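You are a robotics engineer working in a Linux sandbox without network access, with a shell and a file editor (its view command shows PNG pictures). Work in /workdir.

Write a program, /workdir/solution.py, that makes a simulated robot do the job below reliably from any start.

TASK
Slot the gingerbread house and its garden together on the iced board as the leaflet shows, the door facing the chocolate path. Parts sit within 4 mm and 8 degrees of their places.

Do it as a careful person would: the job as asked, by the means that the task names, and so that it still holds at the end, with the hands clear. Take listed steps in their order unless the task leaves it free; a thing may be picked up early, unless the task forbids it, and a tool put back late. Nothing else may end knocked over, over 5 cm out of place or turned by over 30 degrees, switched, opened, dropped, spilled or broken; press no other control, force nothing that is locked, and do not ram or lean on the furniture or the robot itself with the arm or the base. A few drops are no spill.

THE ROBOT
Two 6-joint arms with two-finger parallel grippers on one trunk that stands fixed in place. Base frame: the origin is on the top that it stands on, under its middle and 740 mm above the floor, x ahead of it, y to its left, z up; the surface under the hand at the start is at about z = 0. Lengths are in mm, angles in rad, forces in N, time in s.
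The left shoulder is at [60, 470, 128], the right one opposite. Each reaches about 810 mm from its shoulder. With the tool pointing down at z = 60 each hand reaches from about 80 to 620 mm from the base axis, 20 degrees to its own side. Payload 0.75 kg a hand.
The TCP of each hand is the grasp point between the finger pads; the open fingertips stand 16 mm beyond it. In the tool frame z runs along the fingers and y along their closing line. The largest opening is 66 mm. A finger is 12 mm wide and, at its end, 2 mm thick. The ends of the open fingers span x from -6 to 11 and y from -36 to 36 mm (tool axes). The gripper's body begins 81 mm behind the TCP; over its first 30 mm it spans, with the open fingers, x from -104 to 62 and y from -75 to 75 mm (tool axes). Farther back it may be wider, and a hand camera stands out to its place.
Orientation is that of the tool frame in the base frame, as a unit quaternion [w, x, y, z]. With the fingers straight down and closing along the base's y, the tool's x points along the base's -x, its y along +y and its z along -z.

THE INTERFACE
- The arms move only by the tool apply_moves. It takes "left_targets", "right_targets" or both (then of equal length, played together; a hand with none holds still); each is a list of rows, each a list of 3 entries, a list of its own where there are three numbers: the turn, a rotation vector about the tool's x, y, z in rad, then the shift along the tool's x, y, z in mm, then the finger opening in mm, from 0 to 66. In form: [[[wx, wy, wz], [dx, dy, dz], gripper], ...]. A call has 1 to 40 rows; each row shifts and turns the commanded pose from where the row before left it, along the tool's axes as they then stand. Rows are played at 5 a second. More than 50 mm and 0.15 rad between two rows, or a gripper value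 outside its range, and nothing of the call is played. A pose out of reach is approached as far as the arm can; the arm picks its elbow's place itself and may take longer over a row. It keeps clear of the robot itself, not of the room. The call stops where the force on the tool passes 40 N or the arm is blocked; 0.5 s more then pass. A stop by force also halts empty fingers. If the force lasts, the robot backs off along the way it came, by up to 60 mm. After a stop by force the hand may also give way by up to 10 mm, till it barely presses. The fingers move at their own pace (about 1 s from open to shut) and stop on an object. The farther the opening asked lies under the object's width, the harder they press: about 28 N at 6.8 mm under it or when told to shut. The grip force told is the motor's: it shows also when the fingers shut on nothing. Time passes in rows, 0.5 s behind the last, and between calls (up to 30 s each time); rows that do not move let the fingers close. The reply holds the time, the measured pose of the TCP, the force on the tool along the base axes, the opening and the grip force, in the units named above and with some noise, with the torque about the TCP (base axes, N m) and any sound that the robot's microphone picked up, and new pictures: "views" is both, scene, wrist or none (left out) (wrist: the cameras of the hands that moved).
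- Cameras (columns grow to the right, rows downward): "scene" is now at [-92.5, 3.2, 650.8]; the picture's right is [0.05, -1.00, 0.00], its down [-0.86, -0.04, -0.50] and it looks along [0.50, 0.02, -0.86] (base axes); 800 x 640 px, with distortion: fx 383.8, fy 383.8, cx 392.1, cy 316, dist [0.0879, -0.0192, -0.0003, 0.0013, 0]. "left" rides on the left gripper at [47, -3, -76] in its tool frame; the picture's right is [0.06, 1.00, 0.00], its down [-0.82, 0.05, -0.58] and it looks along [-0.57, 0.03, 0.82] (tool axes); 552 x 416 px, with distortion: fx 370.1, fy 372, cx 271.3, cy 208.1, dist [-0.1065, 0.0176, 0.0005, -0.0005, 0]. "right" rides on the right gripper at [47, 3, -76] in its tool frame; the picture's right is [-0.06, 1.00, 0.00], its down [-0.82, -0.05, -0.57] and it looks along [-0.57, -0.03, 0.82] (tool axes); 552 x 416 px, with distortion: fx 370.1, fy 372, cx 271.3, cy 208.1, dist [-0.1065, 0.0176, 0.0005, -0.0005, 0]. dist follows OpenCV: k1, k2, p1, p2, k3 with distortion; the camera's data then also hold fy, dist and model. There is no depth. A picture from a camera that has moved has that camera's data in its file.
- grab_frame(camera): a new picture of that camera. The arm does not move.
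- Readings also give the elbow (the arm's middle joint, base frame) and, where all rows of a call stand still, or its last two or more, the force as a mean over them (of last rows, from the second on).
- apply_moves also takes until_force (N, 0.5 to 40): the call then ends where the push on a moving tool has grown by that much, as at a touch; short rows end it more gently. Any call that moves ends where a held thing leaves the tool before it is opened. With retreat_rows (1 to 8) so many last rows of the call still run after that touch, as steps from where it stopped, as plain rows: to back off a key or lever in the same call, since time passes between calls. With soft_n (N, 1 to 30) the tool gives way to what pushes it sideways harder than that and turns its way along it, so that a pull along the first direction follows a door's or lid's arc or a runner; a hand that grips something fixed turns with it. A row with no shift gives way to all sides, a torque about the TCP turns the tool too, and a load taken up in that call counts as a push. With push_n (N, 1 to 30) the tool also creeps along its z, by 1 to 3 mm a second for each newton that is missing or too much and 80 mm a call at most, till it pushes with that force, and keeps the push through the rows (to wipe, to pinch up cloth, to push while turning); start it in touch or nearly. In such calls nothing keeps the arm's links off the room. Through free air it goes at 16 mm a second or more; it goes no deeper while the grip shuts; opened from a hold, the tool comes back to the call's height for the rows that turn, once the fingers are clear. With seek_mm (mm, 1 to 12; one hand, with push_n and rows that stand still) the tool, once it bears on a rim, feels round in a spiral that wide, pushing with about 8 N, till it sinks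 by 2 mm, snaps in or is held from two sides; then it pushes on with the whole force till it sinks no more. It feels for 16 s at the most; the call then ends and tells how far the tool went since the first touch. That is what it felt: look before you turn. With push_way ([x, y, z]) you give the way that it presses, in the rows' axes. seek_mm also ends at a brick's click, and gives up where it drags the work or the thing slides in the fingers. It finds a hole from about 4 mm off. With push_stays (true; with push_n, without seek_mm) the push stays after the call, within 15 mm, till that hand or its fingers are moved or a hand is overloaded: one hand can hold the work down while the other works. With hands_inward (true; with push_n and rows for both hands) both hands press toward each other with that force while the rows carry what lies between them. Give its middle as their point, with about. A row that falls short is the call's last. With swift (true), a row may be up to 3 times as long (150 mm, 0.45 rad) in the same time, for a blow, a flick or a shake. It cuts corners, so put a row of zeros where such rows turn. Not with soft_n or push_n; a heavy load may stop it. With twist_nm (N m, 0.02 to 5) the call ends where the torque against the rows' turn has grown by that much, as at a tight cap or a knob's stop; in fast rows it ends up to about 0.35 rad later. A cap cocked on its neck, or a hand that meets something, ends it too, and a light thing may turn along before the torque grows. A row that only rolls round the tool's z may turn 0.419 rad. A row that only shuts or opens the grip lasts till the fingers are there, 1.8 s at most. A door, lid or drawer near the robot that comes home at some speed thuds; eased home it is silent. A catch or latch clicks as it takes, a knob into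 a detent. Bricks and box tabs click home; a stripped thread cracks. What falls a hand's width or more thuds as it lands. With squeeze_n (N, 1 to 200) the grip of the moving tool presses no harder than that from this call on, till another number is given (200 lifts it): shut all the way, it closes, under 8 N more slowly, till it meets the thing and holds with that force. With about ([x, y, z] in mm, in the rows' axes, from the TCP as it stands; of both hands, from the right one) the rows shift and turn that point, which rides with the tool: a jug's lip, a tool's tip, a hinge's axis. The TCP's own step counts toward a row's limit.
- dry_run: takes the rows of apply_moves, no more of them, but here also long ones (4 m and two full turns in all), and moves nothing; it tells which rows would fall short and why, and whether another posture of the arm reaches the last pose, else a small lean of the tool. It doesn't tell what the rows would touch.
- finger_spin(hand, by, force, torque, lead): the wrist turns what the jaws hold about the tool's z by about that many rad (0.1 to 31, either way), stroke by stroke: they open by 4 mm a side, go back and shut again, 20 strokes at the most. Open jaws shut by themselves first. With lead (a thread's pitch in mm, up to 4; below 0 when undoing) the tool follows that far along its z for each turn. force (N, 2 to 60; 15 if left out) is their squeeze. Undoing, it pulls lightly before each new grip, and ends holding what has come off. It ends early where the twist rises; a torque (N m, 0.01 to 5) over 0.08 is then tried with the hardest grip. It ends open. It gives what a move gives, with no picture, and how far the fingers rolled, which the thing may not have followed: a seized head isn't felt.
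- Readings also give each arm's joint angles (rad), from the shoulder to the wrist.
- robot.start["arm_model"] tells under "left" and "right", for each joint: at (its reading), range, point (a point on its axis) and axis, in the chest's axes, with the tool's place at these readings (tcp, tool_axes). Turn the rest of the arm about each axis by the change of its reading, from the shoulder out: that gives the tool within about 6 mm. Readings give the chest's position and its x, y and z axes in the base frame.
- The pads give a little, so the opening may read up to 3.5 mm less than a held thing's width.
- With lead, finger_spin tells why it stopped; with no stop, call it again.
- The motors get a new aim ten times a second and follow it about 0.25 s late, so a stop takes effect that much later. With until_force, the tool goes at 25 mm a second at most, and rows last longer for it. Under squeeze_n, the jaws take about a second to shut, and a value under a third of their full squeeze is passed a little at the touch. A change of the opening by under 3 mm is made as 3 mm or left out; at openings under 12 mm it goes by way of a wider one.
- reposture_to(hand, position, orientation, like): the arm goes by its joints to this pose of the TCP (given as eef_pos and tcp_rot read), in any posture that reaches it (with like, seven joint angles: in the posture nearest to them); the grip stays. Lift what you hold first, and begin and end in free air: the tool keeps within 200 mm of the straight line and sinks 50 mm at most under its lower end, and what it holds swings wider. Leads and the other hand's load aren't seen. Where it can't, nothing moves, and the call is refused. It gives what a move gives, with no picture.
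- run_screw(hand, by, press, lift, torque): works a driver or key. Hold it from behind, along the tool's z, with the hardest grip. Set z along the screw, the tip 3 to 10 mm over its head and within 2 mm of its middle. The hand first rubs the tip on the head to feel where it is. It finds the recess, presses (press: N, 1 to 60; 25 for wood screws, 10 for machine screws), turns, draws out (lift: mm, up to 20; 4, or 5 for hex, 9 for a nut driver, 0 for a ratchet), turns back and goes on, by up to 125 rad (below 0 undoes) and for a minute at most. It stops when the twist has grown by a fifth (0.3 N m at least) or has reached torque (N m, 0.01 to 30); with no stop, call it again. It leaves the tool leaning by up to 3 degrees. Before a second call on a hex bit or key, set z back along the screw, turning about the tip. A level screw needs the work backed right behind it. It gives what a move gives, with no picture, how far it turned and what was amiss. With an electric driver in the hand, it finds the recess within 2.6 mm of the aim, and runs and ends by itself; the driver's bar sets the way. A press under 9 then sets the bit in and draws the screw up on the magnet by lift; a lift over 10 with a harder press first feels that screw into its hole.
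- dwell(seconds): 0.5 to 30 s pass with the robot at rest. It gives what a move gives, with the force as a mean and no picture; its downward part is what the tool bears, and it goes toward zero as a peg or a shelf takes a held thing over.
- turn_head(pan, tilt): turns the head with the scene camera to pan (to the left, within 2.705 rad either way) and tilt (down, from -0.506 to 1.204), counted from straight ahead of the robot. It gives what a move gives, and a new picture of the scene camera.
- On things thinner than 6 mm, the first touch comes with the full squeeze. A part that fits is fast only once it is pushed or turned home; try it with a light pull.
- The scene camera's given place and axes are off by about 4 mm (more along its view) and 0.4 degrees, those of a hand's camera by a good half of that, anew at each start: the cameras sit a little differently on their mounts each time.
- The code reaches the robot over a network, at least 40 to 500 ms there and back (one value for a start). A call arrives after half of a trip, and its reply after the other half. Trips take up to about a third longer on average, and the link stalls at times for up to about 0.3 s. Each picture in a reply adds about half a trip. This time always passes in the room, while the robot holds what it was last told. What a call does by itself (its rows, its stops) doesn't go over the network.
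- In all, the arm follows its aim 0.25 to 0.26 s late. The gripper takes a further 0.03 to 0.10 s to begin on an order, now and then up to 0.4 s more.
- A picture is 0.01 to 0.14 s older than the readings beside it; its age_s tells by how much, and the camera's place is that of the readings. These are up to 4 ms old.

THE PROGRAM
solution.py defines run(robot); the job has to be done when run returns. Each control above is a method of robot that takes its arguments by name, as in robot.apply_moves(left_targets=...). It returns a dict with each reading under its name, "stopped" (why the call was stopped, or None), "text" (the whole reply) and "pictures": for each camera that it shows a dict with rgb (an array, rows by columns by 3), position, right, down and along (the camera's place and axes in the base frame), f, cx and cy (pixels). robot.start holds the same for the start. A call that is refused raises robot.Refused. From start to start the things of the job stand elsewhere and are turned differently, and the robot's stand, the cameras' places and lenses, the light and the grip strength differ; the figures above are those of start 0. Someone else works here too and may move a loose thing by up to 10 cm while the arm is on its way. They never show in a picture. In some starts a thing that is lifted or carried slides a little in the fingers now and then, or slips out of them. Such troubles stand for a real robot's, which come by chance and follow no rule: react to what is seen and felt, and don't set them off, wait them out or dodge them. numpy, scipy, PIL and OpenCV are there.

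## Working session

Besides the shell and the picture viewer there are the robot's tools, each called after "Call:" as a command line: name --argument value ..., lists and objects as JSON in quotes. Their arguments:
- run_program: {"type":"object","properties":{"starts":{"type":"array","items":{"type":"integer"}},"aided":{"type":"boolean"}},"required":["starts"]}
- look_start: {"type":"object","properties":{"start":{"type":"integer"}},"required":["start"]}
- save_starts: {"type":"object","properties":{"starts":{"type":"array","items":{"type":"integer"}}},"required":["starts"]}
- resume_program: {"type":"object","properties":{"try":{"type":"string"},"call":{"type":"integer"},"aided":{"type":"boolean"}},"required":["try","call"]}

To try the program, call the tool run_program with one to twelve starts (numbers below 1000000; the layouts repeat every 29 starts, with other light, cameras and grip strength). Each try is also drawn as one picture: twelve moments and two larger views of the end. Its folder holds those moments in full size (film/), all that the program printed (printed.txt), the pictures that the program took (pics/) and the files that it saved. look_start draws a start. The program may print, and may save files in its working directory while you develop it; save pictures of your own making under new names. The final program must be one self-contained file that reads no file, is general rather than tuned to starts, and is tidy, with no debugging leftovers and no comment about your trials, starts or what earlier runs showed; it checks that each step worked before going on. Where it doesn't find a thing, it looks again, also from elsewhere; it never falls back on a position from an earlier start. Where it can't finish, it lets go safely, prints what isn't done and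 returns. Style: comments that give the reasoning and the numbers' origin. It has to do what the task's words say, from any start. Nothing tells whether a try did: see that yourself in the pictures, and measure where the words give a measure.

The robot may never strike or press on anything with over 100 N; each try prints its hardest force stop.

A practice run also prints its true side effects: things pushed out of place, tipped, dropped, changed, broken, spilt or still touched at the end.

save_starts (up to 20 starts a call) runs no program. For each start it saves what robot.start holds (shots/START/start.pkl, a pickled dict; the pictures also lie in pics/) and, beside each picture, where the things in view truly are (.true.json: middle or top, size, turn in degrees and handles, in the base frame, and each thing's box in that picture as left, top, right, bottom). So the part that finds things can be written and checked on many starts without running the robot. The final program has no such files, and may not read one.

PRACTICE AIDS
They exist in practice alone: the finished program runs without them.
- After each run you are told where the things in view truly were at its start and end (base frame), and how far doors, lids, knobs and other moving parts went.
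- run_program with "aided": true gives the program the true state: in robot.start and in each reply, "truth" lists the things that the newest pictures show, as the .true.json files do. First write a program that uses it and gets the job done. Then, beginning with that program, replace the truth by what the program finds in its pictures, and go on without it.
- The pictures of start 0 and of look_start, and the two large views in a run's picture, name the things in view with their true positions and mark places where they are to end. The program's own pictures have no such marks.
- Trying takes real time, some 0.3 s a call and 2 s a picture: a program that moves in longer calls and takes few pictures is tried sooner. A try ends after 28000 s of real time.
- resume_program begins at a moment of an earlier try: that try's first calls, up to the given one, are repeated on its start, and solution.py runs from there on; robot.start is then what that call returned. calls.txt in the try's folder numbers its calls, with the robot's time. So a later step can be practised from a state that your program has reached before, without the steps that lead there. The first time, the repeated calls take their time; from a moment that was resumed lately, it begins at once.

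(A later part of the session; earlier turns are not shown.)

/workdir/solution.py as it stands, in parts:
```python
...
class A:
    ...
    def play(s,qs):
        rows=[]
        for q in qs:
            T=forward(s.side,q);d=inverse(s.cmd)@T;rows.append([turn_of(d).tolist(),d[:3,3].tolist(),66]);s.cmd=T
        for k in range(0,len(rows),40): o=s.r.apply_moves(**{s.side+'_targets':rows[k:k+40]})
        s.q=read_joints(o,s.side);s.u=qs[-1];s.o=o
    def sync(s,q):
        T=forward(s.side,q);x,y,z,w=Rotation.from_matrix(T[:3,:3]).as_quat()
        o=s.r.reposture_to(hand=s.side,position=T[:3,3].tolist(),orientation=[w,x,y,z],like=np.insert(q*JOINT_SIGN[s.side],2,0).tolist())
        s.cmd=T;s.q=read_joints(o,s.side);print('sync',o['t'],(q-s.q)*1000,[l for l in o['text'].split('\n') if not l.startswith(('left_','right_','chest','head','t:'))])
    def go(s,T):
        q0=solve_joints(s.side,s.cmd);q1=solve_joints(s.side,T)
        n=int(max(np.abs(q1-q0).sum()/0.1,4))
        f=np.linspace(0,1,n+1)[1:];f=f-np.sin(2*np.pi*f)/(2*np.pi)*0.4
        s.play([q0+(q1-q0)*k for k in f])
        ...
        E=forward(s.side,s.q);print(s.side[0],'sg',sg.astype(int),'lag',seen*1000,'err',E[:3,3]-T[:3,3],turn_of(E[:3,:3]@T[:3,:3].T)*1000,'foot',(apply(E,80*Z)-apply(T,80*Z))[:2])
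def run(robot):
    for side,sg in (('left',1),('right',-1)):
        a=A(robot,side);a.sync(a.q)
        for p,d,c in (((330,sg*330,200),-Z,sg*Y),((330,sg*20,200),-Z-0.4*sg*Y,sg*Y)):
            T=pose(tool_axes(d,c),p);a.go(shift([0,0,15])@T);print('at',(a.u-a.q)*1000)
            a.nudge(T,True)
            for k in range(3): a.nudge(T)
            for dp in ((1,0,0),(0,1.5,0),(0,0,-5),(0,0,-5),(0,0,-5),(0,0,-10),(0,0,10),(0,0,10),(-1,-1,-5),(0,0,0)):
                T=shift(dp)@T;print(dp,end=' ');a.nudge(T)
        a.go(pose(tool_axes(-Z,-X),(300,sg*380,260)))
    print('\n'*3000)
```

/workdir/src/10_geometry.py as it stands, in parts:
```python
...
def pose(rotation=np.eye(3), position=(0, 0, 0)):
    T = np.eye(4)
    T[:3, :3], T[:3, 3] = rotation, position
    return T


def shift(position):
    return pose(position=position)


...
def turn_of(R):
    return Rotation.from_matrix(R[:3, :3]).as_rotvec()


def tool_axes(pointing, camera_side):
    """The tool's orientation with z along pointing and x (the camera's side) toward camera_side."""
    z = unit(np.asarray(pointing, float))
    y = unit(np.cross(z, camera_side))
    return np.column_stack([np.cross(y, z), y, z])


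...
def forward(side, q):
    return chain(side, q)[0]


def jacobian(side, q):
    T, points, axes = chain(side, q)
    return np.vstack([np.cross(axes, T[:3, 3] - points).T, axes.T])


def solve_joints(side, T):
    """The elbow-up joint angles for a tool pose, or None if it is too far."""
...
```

```bash
cd /workdir; cat runs/014_start21/printed.txt | grep . | sed 's/  */ /g' | cut -c1-170 | head -48
```

```text
sync 0.8 [ 0.5 -5.3 -0. -1.7 0.1 0. ] []
at [ 2.8 -32. 4.8 0.8 -8.1 2.3]
l sg [ 1 -1 1 0 -1 0] lag [ 3.2 -30.9 4. -0.3 -8.3 -0. ] err [-0.4 0.2 -5.7] [10.9 20.5 -0.3] foot [-2.1 1.1]
l sg [ 0 -1 -1 0 -1 0] lag [ -0.6 -30.5 -11.2 0.4 -5.1 -1.1] err [ 0.4 0. -0.2] [-1.5 -2. -0.2] foot [ 0.6 -0.1]
l sg [-1 0 -1 0 1 0] lag [ -1.5 -14.1 -8.5 -0.9 0.5 0.7] err [ 0.5 -0.5 1.3] [-1.5 -4.9 -0.7] foot [ 0.9 -0.6]
l sg [1 1 1 0 0 0] lag [ 4.2 0.6 -4.1 -2.9 0.7 0.6] err [-1.1 0.9 -2. ] [ 4.3 1.9 -0.7] foot [-1.3 1.3]
(1, 0, 0) l sg [ 1 1 -1 -1 1 0] lag [ 6.2 1.2 -14.9 -5.7 2.8 3.5] err [-1. 0.4 -1.7] [4. 1.8 1.1] foot [-1.1 0.7]
(0, 1.5, 0) l sg [ 1 -1 -1 -1 1 1] lag [ 2.9 -25.7 -16. -1.8 5.8 0.5] err [0.1 0.2 1.1] [-6.5 -4.1 1.3] foot [ 0.4 -0.3]
(0, 0, -5) l sg [-1 1 1 1 -1 0] lag [-2.1 -2.7 0.7 -0.3 -4.2 1.3] err [1.8 0. 0.3] [ 2.1 -3.1 2.7] foot [2. 0.2]
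(0, 0, -5) l sg [ 0 -1 1 -1 -1 0] lag [ -0.7 -27.2 4.5 -2.9 -8.3 0.8] err [0.4 0.4 0.7] [1.8 1.1 3. ] foot [0.3 0.5]
(0, 0, -5) l sg [-1 1 1 -1 -1 0] lag [-1.6 -1.7 -1.3 -4.5 -0.1 1. ] err [ 0.2 0.1 -1.4] [-0.1 -3.6 1.5] foot [0.5 0.1]
(0, 0, -10) l sg [ 0 1 1 -1 -1 0] lag [ 2. 0.7 -1.2 -6.5 -3.7 1.6] err [-0.7 0.3 0.8] [ 2.1 -0.1 1.1] foot [-0.7 0.5]
(0, 0, 10) l sg [ 1 -1 -1 -1 1 0] lag [ 3.1 -28.9 -5.8 -2.6 -2.2 1.2] err [ 0.5 -1.2 2.5] [-3.6 1.3 2.8] foot [ 0.4 -1.5]
(0, 0, 10) l sg [ 0 -1 -1 1 1 0] lag [ 0.5 -28.8 -11.7 -0. 6.2 1.2] err [ 0.3 -0.1 -1.7] [-1.4 -2.3 2.8] foot [ 0.4 -0.2]
(-1, -1, -5) l sg [-1 1 1 0 -1 0] lag [-3.6 -2.3 5.2 -1.8 -6.9 -0.7] err [1.3 0.1 1. ] [ 0.4 -0.4 2.4] foot [1.3 0.2]
(0, 0, 0) l sg [-1 -1 1 0 -1 0] lag [ -2.8 -29.1 -0.9 -0.6 -2.1 -0.5] err [-0.6 -0.1 -1.9] [0.1 1.8 0.1] foot [-0.8 -0.1]
at [ -1.5 -2.5 -16.8 -10.1 -2.4 0.3]
l sg [-1 -1 1 -1 -1 1] lag [ -2.8 -33.5 2.1 -7.9 -8.6 3.1] err [ 0.5 0.8 -1.8] [9.3 1.1 0.8] foot [0.4 1.5]
l sg [ 0 -1 1 -1 -1 0] lag [ 0.5 -37.2 1.1 -3.1 -6.7 3.8] err [-0.6 -0.9 -2. ] [-0.4 6.5 2.5] foot [-1. -1.]
l sg [ 0 -1 -1 1 1 0] lag [ 0.4 -40.5 -9.6 -1.4 1.7 4. ] err [-0.4 -0.8 -1.8] [-0.4 5.6 2.8] foot [-0.7 -0.8]
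l sg [ 0 -1 -1 1 1 0] lag [ 0.3 -43.3 -10.7 1.3 2.2 4.1] err [-0.4 -0.4 -1.7] [1.1 5.2 2.6] foot [-0.7 -0.3]
(1, 0, 0) l sg [ 1 -1 -1 1 1 1] lag [ 5.1 -43.6 -11.8 -6.2 1.8 7.9] err [ 0.1 0.5 -0.9] [ 5.9 -3.3 2.5] foot [0.4 0.9]
(0, 1.5, 0) l sg [ 1 -1 1 -1 -1 1] lag [ 6.5 -44.9 1.8 -10. -5.4 11.4] err [ 0.7 0. -0.6] [ 3.4 -4.7 2.1] foot [1.1 0.3]
(0, 0, -5) l sg [ 1 -1 1 -1 -1 1] lag [ 5. -41.6 -0.8 -9.5 -1.9 9.3] err [0.6 0.4 1. ] [-3.6 -2.8 0.4] foot [0.8 0.2]
(0, 0, -5) l sg [-1 1 1 0 -1 0] lag [-2. -5.2 2.7 -5.4 -6.4 0.5] err [-0.9 -0.3 1.9] [-2. 0.1 -5.4] foot [-1.1 -0.5]
(0, 0, -5) l sg [ 1 1 1 0 -1 0] lag [ 2.7 -7.4 6.9 -5.7 -9.7 1.9] err [0.9 0.1 0.3] [-0.3 1.6 -0.7] foot [0.7 0.1]
(0, 0, -10) l sg [-1 0 1 0 -1 1] lag [ -4. -23.9 4.1 -2.1 -10.6 1.7] err [-0.4 0.6 -0.5] [-0.9 3.6 -4.8] foot [-0.8 0.5]
(0, 0, 10) l sg [-1 -1 -1 1 1 -1] lag [ -2.2 -42.4 -10.7 -2.5 1.2 -1.9] err [-1.3 -1. 0.1] [-1.9 2.7 -3.1] foot [-1.6 -1.2]
(0, 0, 10) l sg [ 1 -1 -1 1 1 -1] lag [ 4.1 -44. -15.8 -2. 5.3 -2.7] err [-0.7 -0.3 -2.4] [ 2. 1.7 -1.2] foot [-0.9 -0.2]
(-1, -1, -5) l sg [-1 0 1 0 -1 0] lag [ -3. -25.8 -5.9 -4.6 2. -0.7] err [ 0.6 -0.1 -2.9] [-2.3 -0.4 3.6] foot [ 0.7 -0.3]
(0, 0, 0) l sg [-1 0 -1 1 1 0] lag [ -2.5 -25.1 -16.7 -1.8 4.9 0.9] err [-0.4 0.1 -0. ] [0.4 1.1 0.8] foot [-0.5 0.1]
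sync 59.5 [ 1.5 1.8 -2.3 -1.2 1.6 -0.5] []
at [ -1.3 -26.6 -4.1 -0.8 2.3 0.7]
r sg [-1 -1 1 0 -1 0] lag [ 0. -32.2 3.3 -0.2 -7.8 5.8] err [-0. -1. -6.3] [-11.1 22.1 2.7] foot [-1.8 -1.9]
r sg [ 1 -1 -1 0 -1 1] lag [ 5.9 -30.7 -12.7 -2.5 -5.9 4.6] err [-0.4 0.4 -0.1] [ 2.9 -0.2 1.4] foot [-0.4 0.6]
r sg [ 0 1 -1 -1 1 0] lag [ -1.2 -0.2 -14.7 -0.3 3.6 -1.7] err [-0.3 0.7 -0. ] [-0.9 -4.2 2. ] foot [0.1 0.6]
r sg [-1 1 -1 1 1 0] lag [ -3.1 1.5 -16.9 2.6 6.6 0.8] err [-0.5 0.9 -0.1] [ 1.5 -2. 3.1] foot [-0.3 1. ]
(1, 0, 0) r sg [-1 1 -1 0 1 0] lag [ -3.3 2.5 -18.2 1.3 9.1 -1.5] err [ 0.1 0.1 -0.1] [ 0.8 -2. -2.1] foot [0.2 0.1]
(0, 1.5, 0) r sg [ 1 1 -1 0 1 0] lag [ 6.9 -0.1 -11.6 -2.9 -0. 5.1] err [-0.3 0.4 1.2] [1.2 6.4 2.9] foot [-0.8 0.5]
(0, 0, -5) r sg [ 1 0 1 -1 -1 1] lag [ 0.1 -16.2 2.3 -2.7 -3.9 1.3] err [-1. 2.4 -0.5] [2.2 0.9 3.2] foot [-1.1 2.5]
(0, 0, -5) r sg [-1 1 1 -1 -1 0] lag [ 0. 2. -0.4 -3.2 -1.1 2.9] err [ 0.2 -0.9 -0.1] [ 1.5 -1.7 0.4] foot [ 0.3 -0.8]
(0, 0, -5) r sg [ 1 1 1 0 -1 1] lag [ 3.2 3.1 -1.8 -1. 0.1 4.9] err [ 0.2 -0.8 -0.1] [ 1. -0.5 0.4] foot [ 0.3 -0.7]
(0, 0, -10) r sg [ 1 1 1 0 -1 0] lag [ 2.6 3.9 -2.9 -1. 1.5 1.1] err [-0.2 0.3 -0.1] [ 1.1 -0.7 0.7] foot [-0.1 0.4]
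(0, 0, 10) r sg [ 0 -1 -1 0 1 0] lag [ 0.4 -25.3 -17.8 -0.2 7.1 2.7] err [-0.5 0. -0.2] [ 2.8 -5.7 2.6] foot [-0. 0.2]
(0, 0, 10) r sg [-1 0 -1 0 1 0] lag [ -0.3 -10.5 -19.5 0. 9.2 3.1] err [-0. 0. -0.4] [ 0. -0.7 2.4] foot [0. 0.]
(-1, -1, -5) r sg [-1 -1 1 0 -1 0] lag [ -1.5 -26.9 4.5 -0.6 -6.2 2. ] err [0.1 0.5 1.7] [-0.7 2. 2.2] foot [-0.1 0.5]
(0, 0, 0) r sg [-1 -1 1 0 -1 0] lag [ -1.1 -27.7 2.3 -0.4 -7. 3.7] err [-0.5 -0.4 -0.9] [-1.6 3.3 2.4] foot [-0.8 -0.5]
at [ 2.1 -3.3 -15. 5.7 -5.3 2.9]
```

```bash
cd /workdir; cat src/10_geometry.py > tmp/geo.py; python3 - <<'E'
s=open('solution.py').read()
s=s[:s.index('def run(robot)')]
s+='''
def run(robot):
    a=A(robot,'left');a.sync(a.q)
    T=pose(tool_axes(-Z,Y),(330,150,200));a.go(T);q0=solve_joints('left',T)
    def tau():
        return jacobian('left',a.q).T@np.r_[np.array(a.o['left_ft_force'])/1000,a.o['left_moment']]
    for j,st in ((0,0.0005),(4,0.001),(5,0.001)):
        e=np.eye(6)[j];a.play([q0-0.03*e]*2);a.play([q0]*3);b=a.q;out=[]
        for k in range(1,21):
            a.play([q0+e*st*k]);out.append((a.q-b)*1000)
        out=np.array(out);print('joint',j,'step',st);print(out[:,[0,1,2,3,4,5]].T)
    for ax,st in ((0,0.2),):
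        e=np.eye(3)[ax];a.play([solve_joints('left',shift(-20*e)@T)]*2);a.play([q0]*3);b=forward('left',a.q);out=[]
        for k in range(1,21):
            a.play([solve_joints('left',shift(e*st*k)@T)]);E=forward('left',a.q);out.append(np.r_[E[:3,3]-b[:3,3],1000*turn_of(E[:3,:3]@b[:3,:3].T)])
        print('axis',ax);print(np.array(out).T)
    print('\\n'*3000)
'''
open('solution.py','w').write(s)
E
```

```text
(no output)
```

Call:
run_program --starts '[21]' --aided true

```text
start 21: the program ran to its end; ended at 84 s after 90 calls; force stops 0; side effects: none; picture: runs/015_start21/film.png
truly, at the start (base frame, mm): iced house board middle [314.0, 43.0, 13.0], turned -89.0 degrees; gingerbread side wall middle [320.0, 396.0, 54.0], turned -84.0 degrees; door gable middle [370.0, 402.0, 67.0], turned -84.0 degrees; gingerbread roof panel middle [265.0, -325.0, 32.0], turned 0.0 degrees; biscuit tree middle [433.0, 288.0, 56.0], turned -84.0 degrees; biscuit fence middle [415.0, -197.0, 33.0], turned -90.0 degrees; lollipop middle [310.0, -169.0, 45.0], turned -90.0 degrees; gingerbread side wall middle [270.0, 391.0, 54.0], turned -84.0 degrees; window gable middle [419.0, 408.0, 67.0], turned -84.0 degrees; gingerbread roof panel middle [385.0, -325.0, 32.0], turned 0.0 degrees; biscuit tree middle [383.0, 283.0, 56.0], turned -84.0 degrees; biscuit fence middle [365.0, -197.0, 33.0], turned -90.0 degrees; lollipop middle [310.0, -222.0, 45.0], turned -90.0 degrees; gingerbread chimney middle [245.0, -195.0, 41.0], turned -90.0 degrees; gingerbread man middle [333.0, 277.0, 54.0], turned -84.0 degrees; biscuit snowman middle [284.0, 272.0, 54.0], turned -84.0 degrees
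truly, at the end (base frame, mm): iced house board middle [314.0, 43.0, 13.0], turned -89.0 degrees; gingerbread side wall middle [320.0, 396.0, 54.0], turned -84.0 degrees; door gable middle [370.0, 402.0, 67.0], turned -84.0 degrees; gingerbread roof panel middle [265.0, -325.0, 32.0], turned 0.0 degrees; biscuit tree middle [433.0, 288.0, 56.0], turned -84.0 degrees; biscuit fence middle [415.0, -197.0, 33.0], turned -90.0 degrees; lollipop middle [310.0, -169.0, 45.0], turned -90.0 degrees; gingerbread side wall middle [270.0, 391.0, 54.0], turned -84.0 degrees; window gable middle [419.0, 408.0, 67.0], turned -84.0 degrees; gingerbread roof panel middle [385.0, -325.0, 32.0], turned 0.0 degrees; biscuit tree middle [383.0, 283.0, 56.0], turned -84.0 degrees; biscuit fence middle [365.0, -197.0, 33.0], turned -90.0 degrees; lollipop middle [310.0, -222.0, 45.0], turned -90.0 degrees; gingerbread chimney middle [245.0, -195.0, 41.0], turned -90.0 degrees; gingerbread man middle [333.0, 277.0, 54.0], turned -84.0 degrees; biscuit snowman middle [284.0, 272.0, 54.0], turned -84.0 degrees
```

```bash
cd /workdir; cat runs/015_start21/printed.txt | grep . | sed 's/  */ /g' | cut -c1-170 | head -48
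```

```text
sync 0.8 [ 0.5 -5.3 -0. -1.7 0.1 0. ] []
joint 0 step 0.0005
[[ 2.1 2.4 2.5 2.4 3.8 4.5 4.7 6.3 8. 9.1 9.3 10.5 10.7 11.7 12.4 13.1 13.3 12.8 13.3 13.4]
 [-0.9 -1.1 -1.5 -2.2 -2.6 -3.4 -4. -3.7 -3.9 -4.6 -4.9 -5.1 -5.3 -4.8 -5.5 -5.9 -6. -6.5 -7.2 -7.2]
 [ 0.3 0.2 0.1 0.7 1.3 1.7 2.2 2.2 2.2 1.9 1.6 1.6 1.5 0.8 1. 1.2 1.1 0.4 0.8 0.5]
 [-0.4 -0.3 -0.3 1.1 1. 0.1 0.1 0.3 0.1 0.1 0.2 -0. 0.1 -0.3 -1.3 -0.5 -0.4 -0.6 -1.6 -1.6]
 [ 0.2 0.4 0.7 0.1 -1. -1.8 -2.1 -2.3 -2.1 -1.7 -1.4 -1.2 -1.1 -0.6 -1.4 -1.5 -1.3 -0.8 -1.5 -1.4]
 [-0.5 -0.3 -0.2 -0.4 -1.3 -0.7 -0.7 0.4 -0.3 0.4 0.5 -0.5 -0.4 0.3 0.7 -0.7 -0.5 -0.9 -0.5 -0.4]]
joint 4 step 0.001
[[-0. -0.2 -0. -0.2 -0. -0. -0. -0. 0.3 0.4 0.4 0.7 0.8 0.8 0.8 0.9 0.9 0.9 1.8 1.9]
 [-0.2 -0.5 -0.8 -0.8 -1. -0.9 -1. -1. -1. -1.6 -1.6 -2. -2.3 -2.6 -2.6 -2.4 -2.5 -2.6 -2.8 -2.8]
 [-0.3 -0.3 -0.2 -0. -0.4 -1.2 -1.3 -1.3 -2. -1.6 -1.6 -0.9 -0.8 -0.4 -0.6 -1.6 -1.8 -1.9 -1.7 -1.3]
 [ 0. -0. -0. -0.6 -0.6 -0.6 -0.6 -0.6 -0.5 -0.4 -0.4 -0.7 -0.6 -0.6 0.3 0.3 0.3 0.3 -1.1 -1. ]
 [ 0.3 0.5 0.7 11. 11.7 12.5 12.6 12.6 12.8 12.7 12.7 12.2 12.4 12.6 20. 20.7 20.8 21. 21. 20.9]
 [ 0. -0.1 -0. -0.1 0. 0. 0. 0. 0.2 0.3 0.3 0.5 0.6 0.6 0.5 0.6 0.6 0.6 1. 1.1]]
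joint 5 step 0.001
[[ 0. 0.2 0.5 0.8 1.2 1.2 1.3 1.5 1.5 1.5 0.8 0.8 1.4 1.4 1.4 1.4 1.2 1.3 1.3 1.1]
 [ 0. 0. 0.1 0.2 -0.3 -0.4 -0.7 -0.6 -0.7 -0.8 -0.8 -0.9 -1.3 -1.3 -1.7 -1.6 -2.1 -2.2 -2.3 -2.3]
 [-0.7 -1. -1.7 -2.2 -1.7 -1.4 -1.4 -1.6 -1.7 -1.9 -1.7 -1.8 -0.9 -0.9 -0.1 0.1 0.8 1. 1.4 1.4]
 [ 0. 0.1 0.1 -0.1 -0.8 -0.8 -0.7 -0.7 -0.7 -0.7 0.5 0.5 -0.6 -0.6 -0.6 -0.6 -0.7 -0.6 -0.6 -0. ]
 [ 0.2 0.2 0.4 0.7 -2.3 -2.5 -2.3 -2.4 -2.2 -2.1 -2.9 -2.8 -5.9 -5.9 -6.3 -6.4 -6.9 -6.8 -7.3 -7.3]
 [ 0. 0.1 0.3 0.5 8.7 8.7 8.8 8.9 8.9 8.9 8.4 8.4 15. 15. 15. 15. 14.9 15. 15. 14.8]]
axis 0
[[ 0.2 0.3 1.1 1.2 1.3 1.6 1.9 2. 2.1 2.2 2.5 3.2 3.3 3.4 3.5 3.6 3.7 4. 4.1 4.2]
 [-0. -0.1 -0.1 -0.1 -0.2 -0.3 -0.3 -0.4 -0.4 -0.4 -0.5 0.2 0.2 0.2 0.2 0.2 0.2 0.3 0.2 0.1]
 [ 0.1 0.2 -0.4 -0.4 -0.3 -0.4 -0.3 -0.2 -0.1 -0.1 -0.1 -0.1 -0.1 -0.2 -0.2 -0.2 -0.2 -0.3 -0.2 -0.3]
 [ 0.2 -0. 1.7 1.4 1.1 1.9 1.6 0.1 0.2 0.1 -0.1 0.3 0.3 0.2 0.2 0.1 0.1 1.8 0.4 1.9]
 [ 0.1 -0.1 1.3 1.3 1. 1.4 1.4 0.3 0.3 0.2 -0.2 -0.4 -0.1 0.1 0.3 0.2 0.1 1.6 0.1 0. ]
 [ 0.1 0.1 -1.6 0.4 0.4 -2. -1.8 0. 0.1 0.2 0.3 -1.6 -1.4 0.5 -0.1 -0. 0. 0.2 0.2 0. ]]
```

```bash
cd /workdir; python3 - <<'E'
s=open('solution.py').read()
s=s[:s.index('def run(robot)')]
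s+='''
import pickle
def run(robot):
    a=A(robot,'left');a.sync(a.q);LOG=[]
    T=pose(tool_axes(-Z,Y),(330,150,200));a.go(T);q0=solve_joints('left',T)
    def step(q,tag):
        a.play([q]);a.play([q]*2)
        F=np.array(a.o.get('left_mean force',a.o['left_ft_force']))
        LOG.append((tag,q,a.q,jacobian('left',a.q).T@np.r_[F/1000,a.o['left_moment']]))
    for j,st in ((4,0.001),(5,0.001),(3,0.001),(0,0.0005),(2,0.001)):
        e=np.eye(6)[j];a.play([q0-0.06*e]*2);a.play([q0-0.03*e,q0])
        for k in list(range(0,24))+list(range(22,-1,-2)): step(q0+e*st*k,j)
    a.play([solve_joints('left',shift([0,0,20])@T)]*2)
    for k in range(24): step(solve_joints('left',shift([0,0,-2*k])@T),'z')
    pickle.dump(LOG,open('log.pkl','wb'))
    print('\\n'*3000)
'''
open('solution.py','w').write(s)
E
```

```text
(no output)
```

Call:
run_program --starts '[21]' --aided true

```text
start 21: the program ran to its end; ended at 403 s after 421 calls; force stops 0; side effects: none; picture: runs/016_start21/film.png
truly, at the start (base frame, mm): iced house board middle [314.0, 43.0, 13.0], turned -89.0 degrees; gingerbread side wall middle [320.0, 396.0, 54.0], turned -84.0 degrees; door gable middle [370.0, 402.0, 67.0], turned -84.0 degrees; gingerbread roof panel middle [265.0, -325.0, 32.0], turned 0.0 degrees; biscuit tree middle [433.0, 288.0, 56.0], turned -84.0 degrees; biscuit fence middle [415.0, -197.0, 33.0], turned -90.0 degrees; lollipop middle [310.0, -169.0, 45.0], turned -90.0 degrees; gingerbread side wall middle [270.0, 391.0, 54.0], turned -84.0 degrees; window gable middle [419.0, 408.0, 67.0], turned -84.0 degrees; gingerbread roof panel middle [385.0, -325.0, 32.0], turned 0.0 degrees; biscuit tree middle [383.0, 283.0, 56.0], turned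 -84.0 degrees; biscuit fence middle [365.0, -197.0, 33.0], turned -90.0 degrees; lollipop middle [310.0, -222.0, 45.0], turned -90.0 degrees; gingerbread chimney middle [245.0, -195.0, 41.0], turned -90.0 degrees; gingerbread man middle [333.0, 277.0, 54.0], turned -84.0 degrees; biscuit snowman middle [284.0, 272.0, 54.0], turned -84.0 degrees
truly, at the end (base frame, mm): iced house board middle [314.0, 43.0, 13.0], turned -89.0 degrees; gingerbread side wall middle [320.0, 396.0, 54.0], turned -84.0 degrees; door gable middle [370.0, 402.0, 67.0], turned -84.0 degrees; gingerbread roof panel middle [265.0, -325.0, 32.0], turned 0.0 degrees; biscuit tree middle [433.0, 288.0, 56.0], turned -84.0 degrees; biscuit fence middle [415.0, -197.0, 33.0], turned -90.0 degrees; lollipop middle [310.0, -169.0, 45.0], turned -90.0 degrees; gingerbread side wall middle [270.0, 391.0, 54.0], turned -84.0 degrees; window gable middle [419.0, 408.0, 67.0], turned -84.0 degrees; gingerbread roof panel middle [385.0, -325.0, 32.0], turned 0.0 degrees; biscuit tree middle [383.0, 283.0, 56.0], turned -84.0 degrees; biscuit fence middle [365.0, -197.0, 33.0], turned -90.0 degrees; lollipop middle [310.0, -222.0, 45.0], turned -90.0 degrees; gingerbread chimney middle [245.0, -195.0, 41.0], turned -90.0 degrees; gingerbread man middle [333.0, 277.0, 54.0], turned -84.0 degrees; biscuit snowman middle [284.0, 272.0, 54.0], turned -84.0 degrees
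```

```bash
cd /workdir; python3 - <<'E'
import pickle,numpy as np
np.set_printoptions(suppress=True,linewidth=250,precision=1)
L=pickle.load(open('runs/016_start21/log.pkl','rb'))
f=lambda v,p=0:' '.join(f'{x:.{p}f}' for x in v)
for j in (4,5,3,0,2):
    l=[x for x in L if x[0]==j];u=np.array([x[1] for x in l]);q=np.array([x[2] for x in l]);t=np.array([x[3] for x in l])
    print('joint',j);print(' u',f((u-u[0])[:,j]*1000));print(' q',f((q-u[0])[:,j]*1000));print(' t',f(t[:,j],2))
    if j==4: print(' t2',f(t[:,2],1));print(' t1',f(t[:,1],1))
l=[x for x in L if x[0]=='z'];u=np.array([x[1] for x in l]);q=np.array([x[2] for x in l]);t=np.array([x[3] for x in l])
for j in range(6): print('z lag',j,f((u-q)[:,j]*1000),'| moved',f([(u[-1]-u[0])[j]*1000]))
print(f(t[:,4],2))
E
```

```text
joint 4
 u 0 1 2 3 4 5 6 7 8 9 10 11 12 13 14 15 16 17 18 19 20 21 22 23 22 20 18 16 14 12 10 8 6 4 2 0
 q -2 -1 -0 0 -0 -0 3 3 3 3 4 4 4 5 7 8 8 12 12 13 13 12 13 21 21 21 21 20 19 19 10 9 8 8 8 7
 t -1.18 -1.10 -1.11 -2.24 -2.03 -1.75 -0.75 -0.81 -1.09 -1.14 -0.96 -1.71 -1.53 -1.42 -0.85 -0.85 -0.83 -1.17 -1.00 -0.82 -0.75 -1.24 -1.16 0.12 0.01 -0.44 0.36 0.51 -0.10 0.19 -0.79 -0.70 0.21 0.29 -0.15 0.06
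 t2 -0.6 -0.6 -0.7 -3.1 -2.7 -2.2 -0.1 -0.2 -1.0 -1.1 -0.8 -2.1 -1.8 -1.6 -0.4 -0.4 -0.4 -1.3 -1.1 -0.5 -0.6 -1.4 -1.3 1.1 0.9 -0.7 0.8 1.3 -0.4 0.3 -1.6 -1.3 0.2 0.6 -0.5 0.0
 t1 0.9 0.8 0.7 -0.2 -0.0 0.1 0.9 0.9 0.4 0.3 0.4 -0.0 0.1 0.2 0.5 0.6 0.5 -0.0 0.0 0.5 0.3 0.1 0.1 0.9 0.8 0.1 0.6 0.9 0.1 0.3 -0.4 -0.3 0.2 0.5 0.0 0.3
joint 5
 u 0 1 2 3 4 5 6 7 8 9 10 11 12 13 14 15 16 17 18 19 20 21 22 23 22 20 18 16 14 12 10 8 6 4 2 0
 q 0 0 0 0 0 0 0 10 10 10 9 9 9 9 17 17 18 18 19 19 20 19 25 25 25 25 25 25 16 16 15 15 13 13 13 13
 t -0.00 -0.02 0.00 -0.02 -0.07 0.00 -0.03 0.01 -0.06 -0.02 0.00 -0.02 -0.01 -0.01 -0.02 -0.03 -0.04 -0.01 -0.02 -0.03 -0.01 0.01 -0.04 -0.04 -0.01 -0.01 -0.03 -0.02 0.02 0.02 0.00 0.01 0.03 0.04 -0.00 0.02
joint 3
 u 0 1 2 3 4 5 6 7 8 9 10 11 12 13 14 15 16 17 18 19 20 21 22 23 22 20 18 16 14 12 10 8 6 4 2 0
 q -3 -3 -3 -3 -3 -3 -2 -2 -2 6 6 6 6 7 7 10 10 10 10 14 14 14 13 13 13 14 15 15 14 14 14 8 7 6 7 -3
 t -0.06 -0.12 -0.03 -0.06 -0.08 -0.10 -0.12 -0.23 -0.10 0.08 0.01 -0.09 -0.09 -0.02 -0.16 -0.04 -0.13 -0.08 -0.15 -0.06 -0.02 -0.10 -0.16 -0.17 -0.14 -0.03 -0.13 0.05 0.08 0.17 0.15 0.07 0.10 0.20 0.16 -0.01
joint 0
 u 0 0 1 1 2 2 3 3 4 4 5 5 6 6 7 7 8 8 9 9 10 10 11 11 11 10 9 8 7 6 5 4 3 2 1 0
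 q 3 4 4 5 5 6 8 7 8 8 9 10 12 12 12 13 13 13 13 13 15 16 16 16 17 17 17 17 17 16 13 13 13 12 12 10
 t -0.31 -0.28 -0.27 -0.07 -0.24 -0.17 -0.06 -0.06 -0.18 -0.15 -0.27 -0.21 -0.15 -0.13 -0.18 -0.07 -0.12 -0.26 -0.15 -0.22 -0.12 -0.19 -0.10 -0.14 -0.32 0.01 0.15 0.05 0.28 0.12 0.14 0.13 0.25 0.27 0.10 0.26
joint 2
 u 0 1 2 3 4 5 6 7 8 9 10 11 12 13 14 15 16 17 18 19 20 21 22 23 22 20 18 16 14 12 10 8 6 4 2 0
 q -19 -18 -13 -13 -9 -6 -5 -4 -5 -5 -4 -4 -3 -2 -1 1 4 5 7 7 7 9 9 10 10 10 10 8 5 6 4 3 1 -4 -5 -8
 t -1.58 -1.07 -1.85 -1.40 -1.95 -1.86 -1.21 -1.11 0.49 0.29 -0.81 -0.64 -0.40 -1.46 -1.08 -1.85 -1.66 -1.87 -1.18 -1.07 -1.53 0.47 0.22 -1.38 -0.75 -0.44 1.73 2.61 2.55 1.44 1.70 1.38 2.48 2.74 2.66 -0.27
z lag 0 -10 -11 -10 -10 -10 -11 -10 -11 -11 -11 -11 -11 -11 -11 -11 -10 -10 -10 -10 -10 -10 -10 -10 -10 | moved 0
z lag 1 -27 -26 -26 -25 -25 -24 -24 -24 -23 -23 -22 -22 -21 -20 -20 -18 -18 -17 -17 -15 -15 -15 -14 -13 | moved 17
z lag 2 12 11 11 11 11 13 12 14 11 11 9 15 9 12 14 9 10 10 10 11 12 12 12 9 | moved 131
z lag 3 7 7 7 8 7 7 8 7 7 7 7 7 7 7 7 7 7 7 7 7 7 6 7 7 | moved 0
z lag 4 -7 -7 -7 -7 -6 -8 -7 -8 -6 -5 -5 -10 -4 -7 -8 -6 -6 -6 -7 -6 -7 -6 -6 -6 | moved -148
z lag 5 -8 -9 -8 -8 -8 -9 -8 -9 -9 -9 -9 -9 -9 -9 -9 -10 -10 -9 -9 -9 -9 -8 -9 -9 | moved 0
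-0.96 -0.87 -0.88 -0.89 -0.72 -0.62 -0.69 -0.67 -0.61 -0.54 0.28 -0.19 -0.44 -0.41 -0.27 -0.46 -0.37 -0.44 -0.37 -0.15 -0.14 -0.13 -0.06 0.27
```

```bash
cd /workdir; ls; ls src dev runs; cat src/10_geometry.py
```

```text
dev
pics
runs
shots
solution.py
src
start0
tmp
dev:
__pycache__
an1.py
ba0.py
cam.py
faces.py
kin.py
xc.py
xl.py

runs:
002_start1
004_start21
005_start21
006_start21
007_start13
007_start21
008_start21
009_start21
010_start21
011_start21
012_start15
012_start21
012_start7
013_start21
014_start21
015_start21
016_start21

src:
10_geometry.py
import itertools

import cv2
import numpy as np
from scipy.optimize import least_squares
from scipy.spatial.transform import Rotation

X, Y, Z = np.eye(3)
DEG = np.pi / 180


class Trouble(Exception):
    """A step did not work; the caller looks again and plans anew."""


# --------------------------------------------------------------------------- geometry

def rot(axis, angle):
    return cv2.Rodrigues(np.asarray(axis, float) * angle)[0]


def pose(rotation=np.eye(3), position=(0, 0, 0)):
    T = np.eye(4)
    T[:3, :3], T[:3, 3] = rotation, position
    return T


def shift(position):
    return pose(position=position)


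def level(x, y, z=0, yaw=0):
    """An upright pose; yaw is in degrees."""
    return pose(rot(Z, yaw * DEG), (x, y, z))


def inverse(T):
    return pose(T[:3, :3].T, -T[:3, :3].T @ T[:3, 3])


def apply(T, points):
    return points @ T[:3, :3].T + T[:3, 3]


def unit(v):
    return v / (np.linalg.norm(v, axis=-1, keepdims=True) + 1e-12)


def turn_of(R):
    return Rotation.from_matrix(R[:3, :3]).as_rotvec()


def tool_axes(pointing, camera_side):
    """The tool's orientation with z along pointing and x (the camera's side) toward camera_side."""
    z = unit(np.asarray(pointing, float))
    y = unit(np.cross(z, camera_side))
    return np.column_stack([np.cross(y, z), y, z])


def displaced(T, step, pivot):
    """T after a shift step[:3] and a turn step[3:] about pivot, all in its parent's axes."""
    R = rot(step[3:], 1)
    return pose(R, pivot + step[:3] - R @ pivot) @ T


# --------------------------------------------------------------------------- kinematics
# The figures are those of robot.start["arm_model"]. Joint angles are kept in the right
# arm's sense for both arms: waist, shoulder, elbow, forearm roll, wrist pitch, wrist roll.

SHOULDER = {"left": np.array([60., 470, 128]), "right": np.array([60., -470, 128])}
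JOINT_SIGN = {"left": np.array([-1, 1, 1, -1, 1, -1]), "right": np.ones(6)}
UPPER_ARM, FOREARM, HAND = np.array([59.55, 0, 300]), 300., 200.
# Well inside the joints' ranges, and away from a straight elbow (0.2), a straight wrist
# (0) and a hand folded onto its own base, where the robot's own solver would differ.
JOINT_LOW = np.array([-1.9, -0.8, 0.5, -2.85, 0.3, -2.9])
JOINT_HIGH = np.array([1.9, 1.1, 2.75, 2.85, 2.1, 2.9])


def chain(side, q):
    """The tool's pose, and a point on and the direction of each joint's axis."""
    R1 = rot(Z, q[0])
    R3 = R1 @ rot(Y, q[1] + q[2])
    R4 = R3 @ rot(Z, q[3])
    R6 = R4 @ rot(Y, q[4]) @ rot(Z, q[5])
    base = SHOULDER[side]
    elbow = base + R1 @ rot(Y, q[1]) @ UPPER_ARM
    wrist = elbow + FOREARM * R3[:, 2]
    return (pose(R6, wrist + HAND * R6[:, 2]), np.array([base, base, elbow, wrist, wrist, wrist]),
            np.array([Z, R1[:, 1], R1[:, 1], R3[:, 2], R4[:, 1], R6[:, 2]]))


def forward(side, q):
    return chain(side, q)[0]


def jacobian(side, q):
    T, points, axes = chain(side, q)
    return np.vstack([np.cross(axes, T[:3, 3] - points).T, axes.T])


def solve_joints(side, T):
    """The elbow-up joint angles for a tool pose, or None if it is too far."""
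    d = T[:3, 3] - HAND * T[:3, 2] - SHOULDER[side]
    upper, crook = np.linalg.norm(UPPER_ARM), np.arctan2(UPPER_ARM[0], UPPER_ARM[2])
    cosine = (d @ d - upper ** 2 - FOREARM ** 2) / (2 * upper * FOREARM)
    if abs(cosine) > 1:
        return None
    bend = np.arccos(cosine)
    waist, elbow = np.arctan2(d[1], d[0]), bend + crook
    shoulder = (np.arctan2(np.hypot(d[0], d[1]), d[2]) - crook
                - np.arctan2(FOREARM * np.sin(bend), upper + FOREARM * cosine))
    M = (rot(Z, waist) @ rot(Y, shoulder + elbow)).T @ T[:3, :3]
    return np.array([waist, shoulder, elbow, np.arctan2(M[1, 2], M[0, 2]),
                     np.arccos(np.clip(M[2, 2], -1, 1)), np.arctan2(M[2, 1], -M[2, 0])])


def reach(side, T, slack=0.0):
    """As solve_joints, but None outside the joint ranges that are used here."""
    q = solve_joints(side, T)
    if q is None or (q < JOINT_LOW - slack).any() or (q > JOINT_HIGH + slack).any():
        return None
    return q


def read_tool(reply, side):
    w, x, y, z = reply[side + "_tcp_rot"]
    return pose(Rotation.from_quat([x, y, z, w]).as_matrix(), reply[side + "_eef_pos"])


def read_joints(reply, side):
    """The motors' angles. Each reading is rounded, so angles and tool pose are blended by their steps."""
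    q = np.delete(reply[side + "_joint angles"], 2) * JOINT_SIGN[side]
    told, T = read_tool(reply, side), forward(side, q)
    weight = 1 / np.repeat([0.06, 0.0006, 0.0008], [3, 3, 6])
    gap = np.r_[told[:3, 3] - T[:3, 3], turn_of(told[:3, :3] @ T[:3, :3].T), np.zeros(6)]
    rows = np.vstack([jacobian(side, q), np.eye(6)])
    return q + np.linalg.lstsq(rows * weight[:, None], gap * weight, rcond=None)[0]
```

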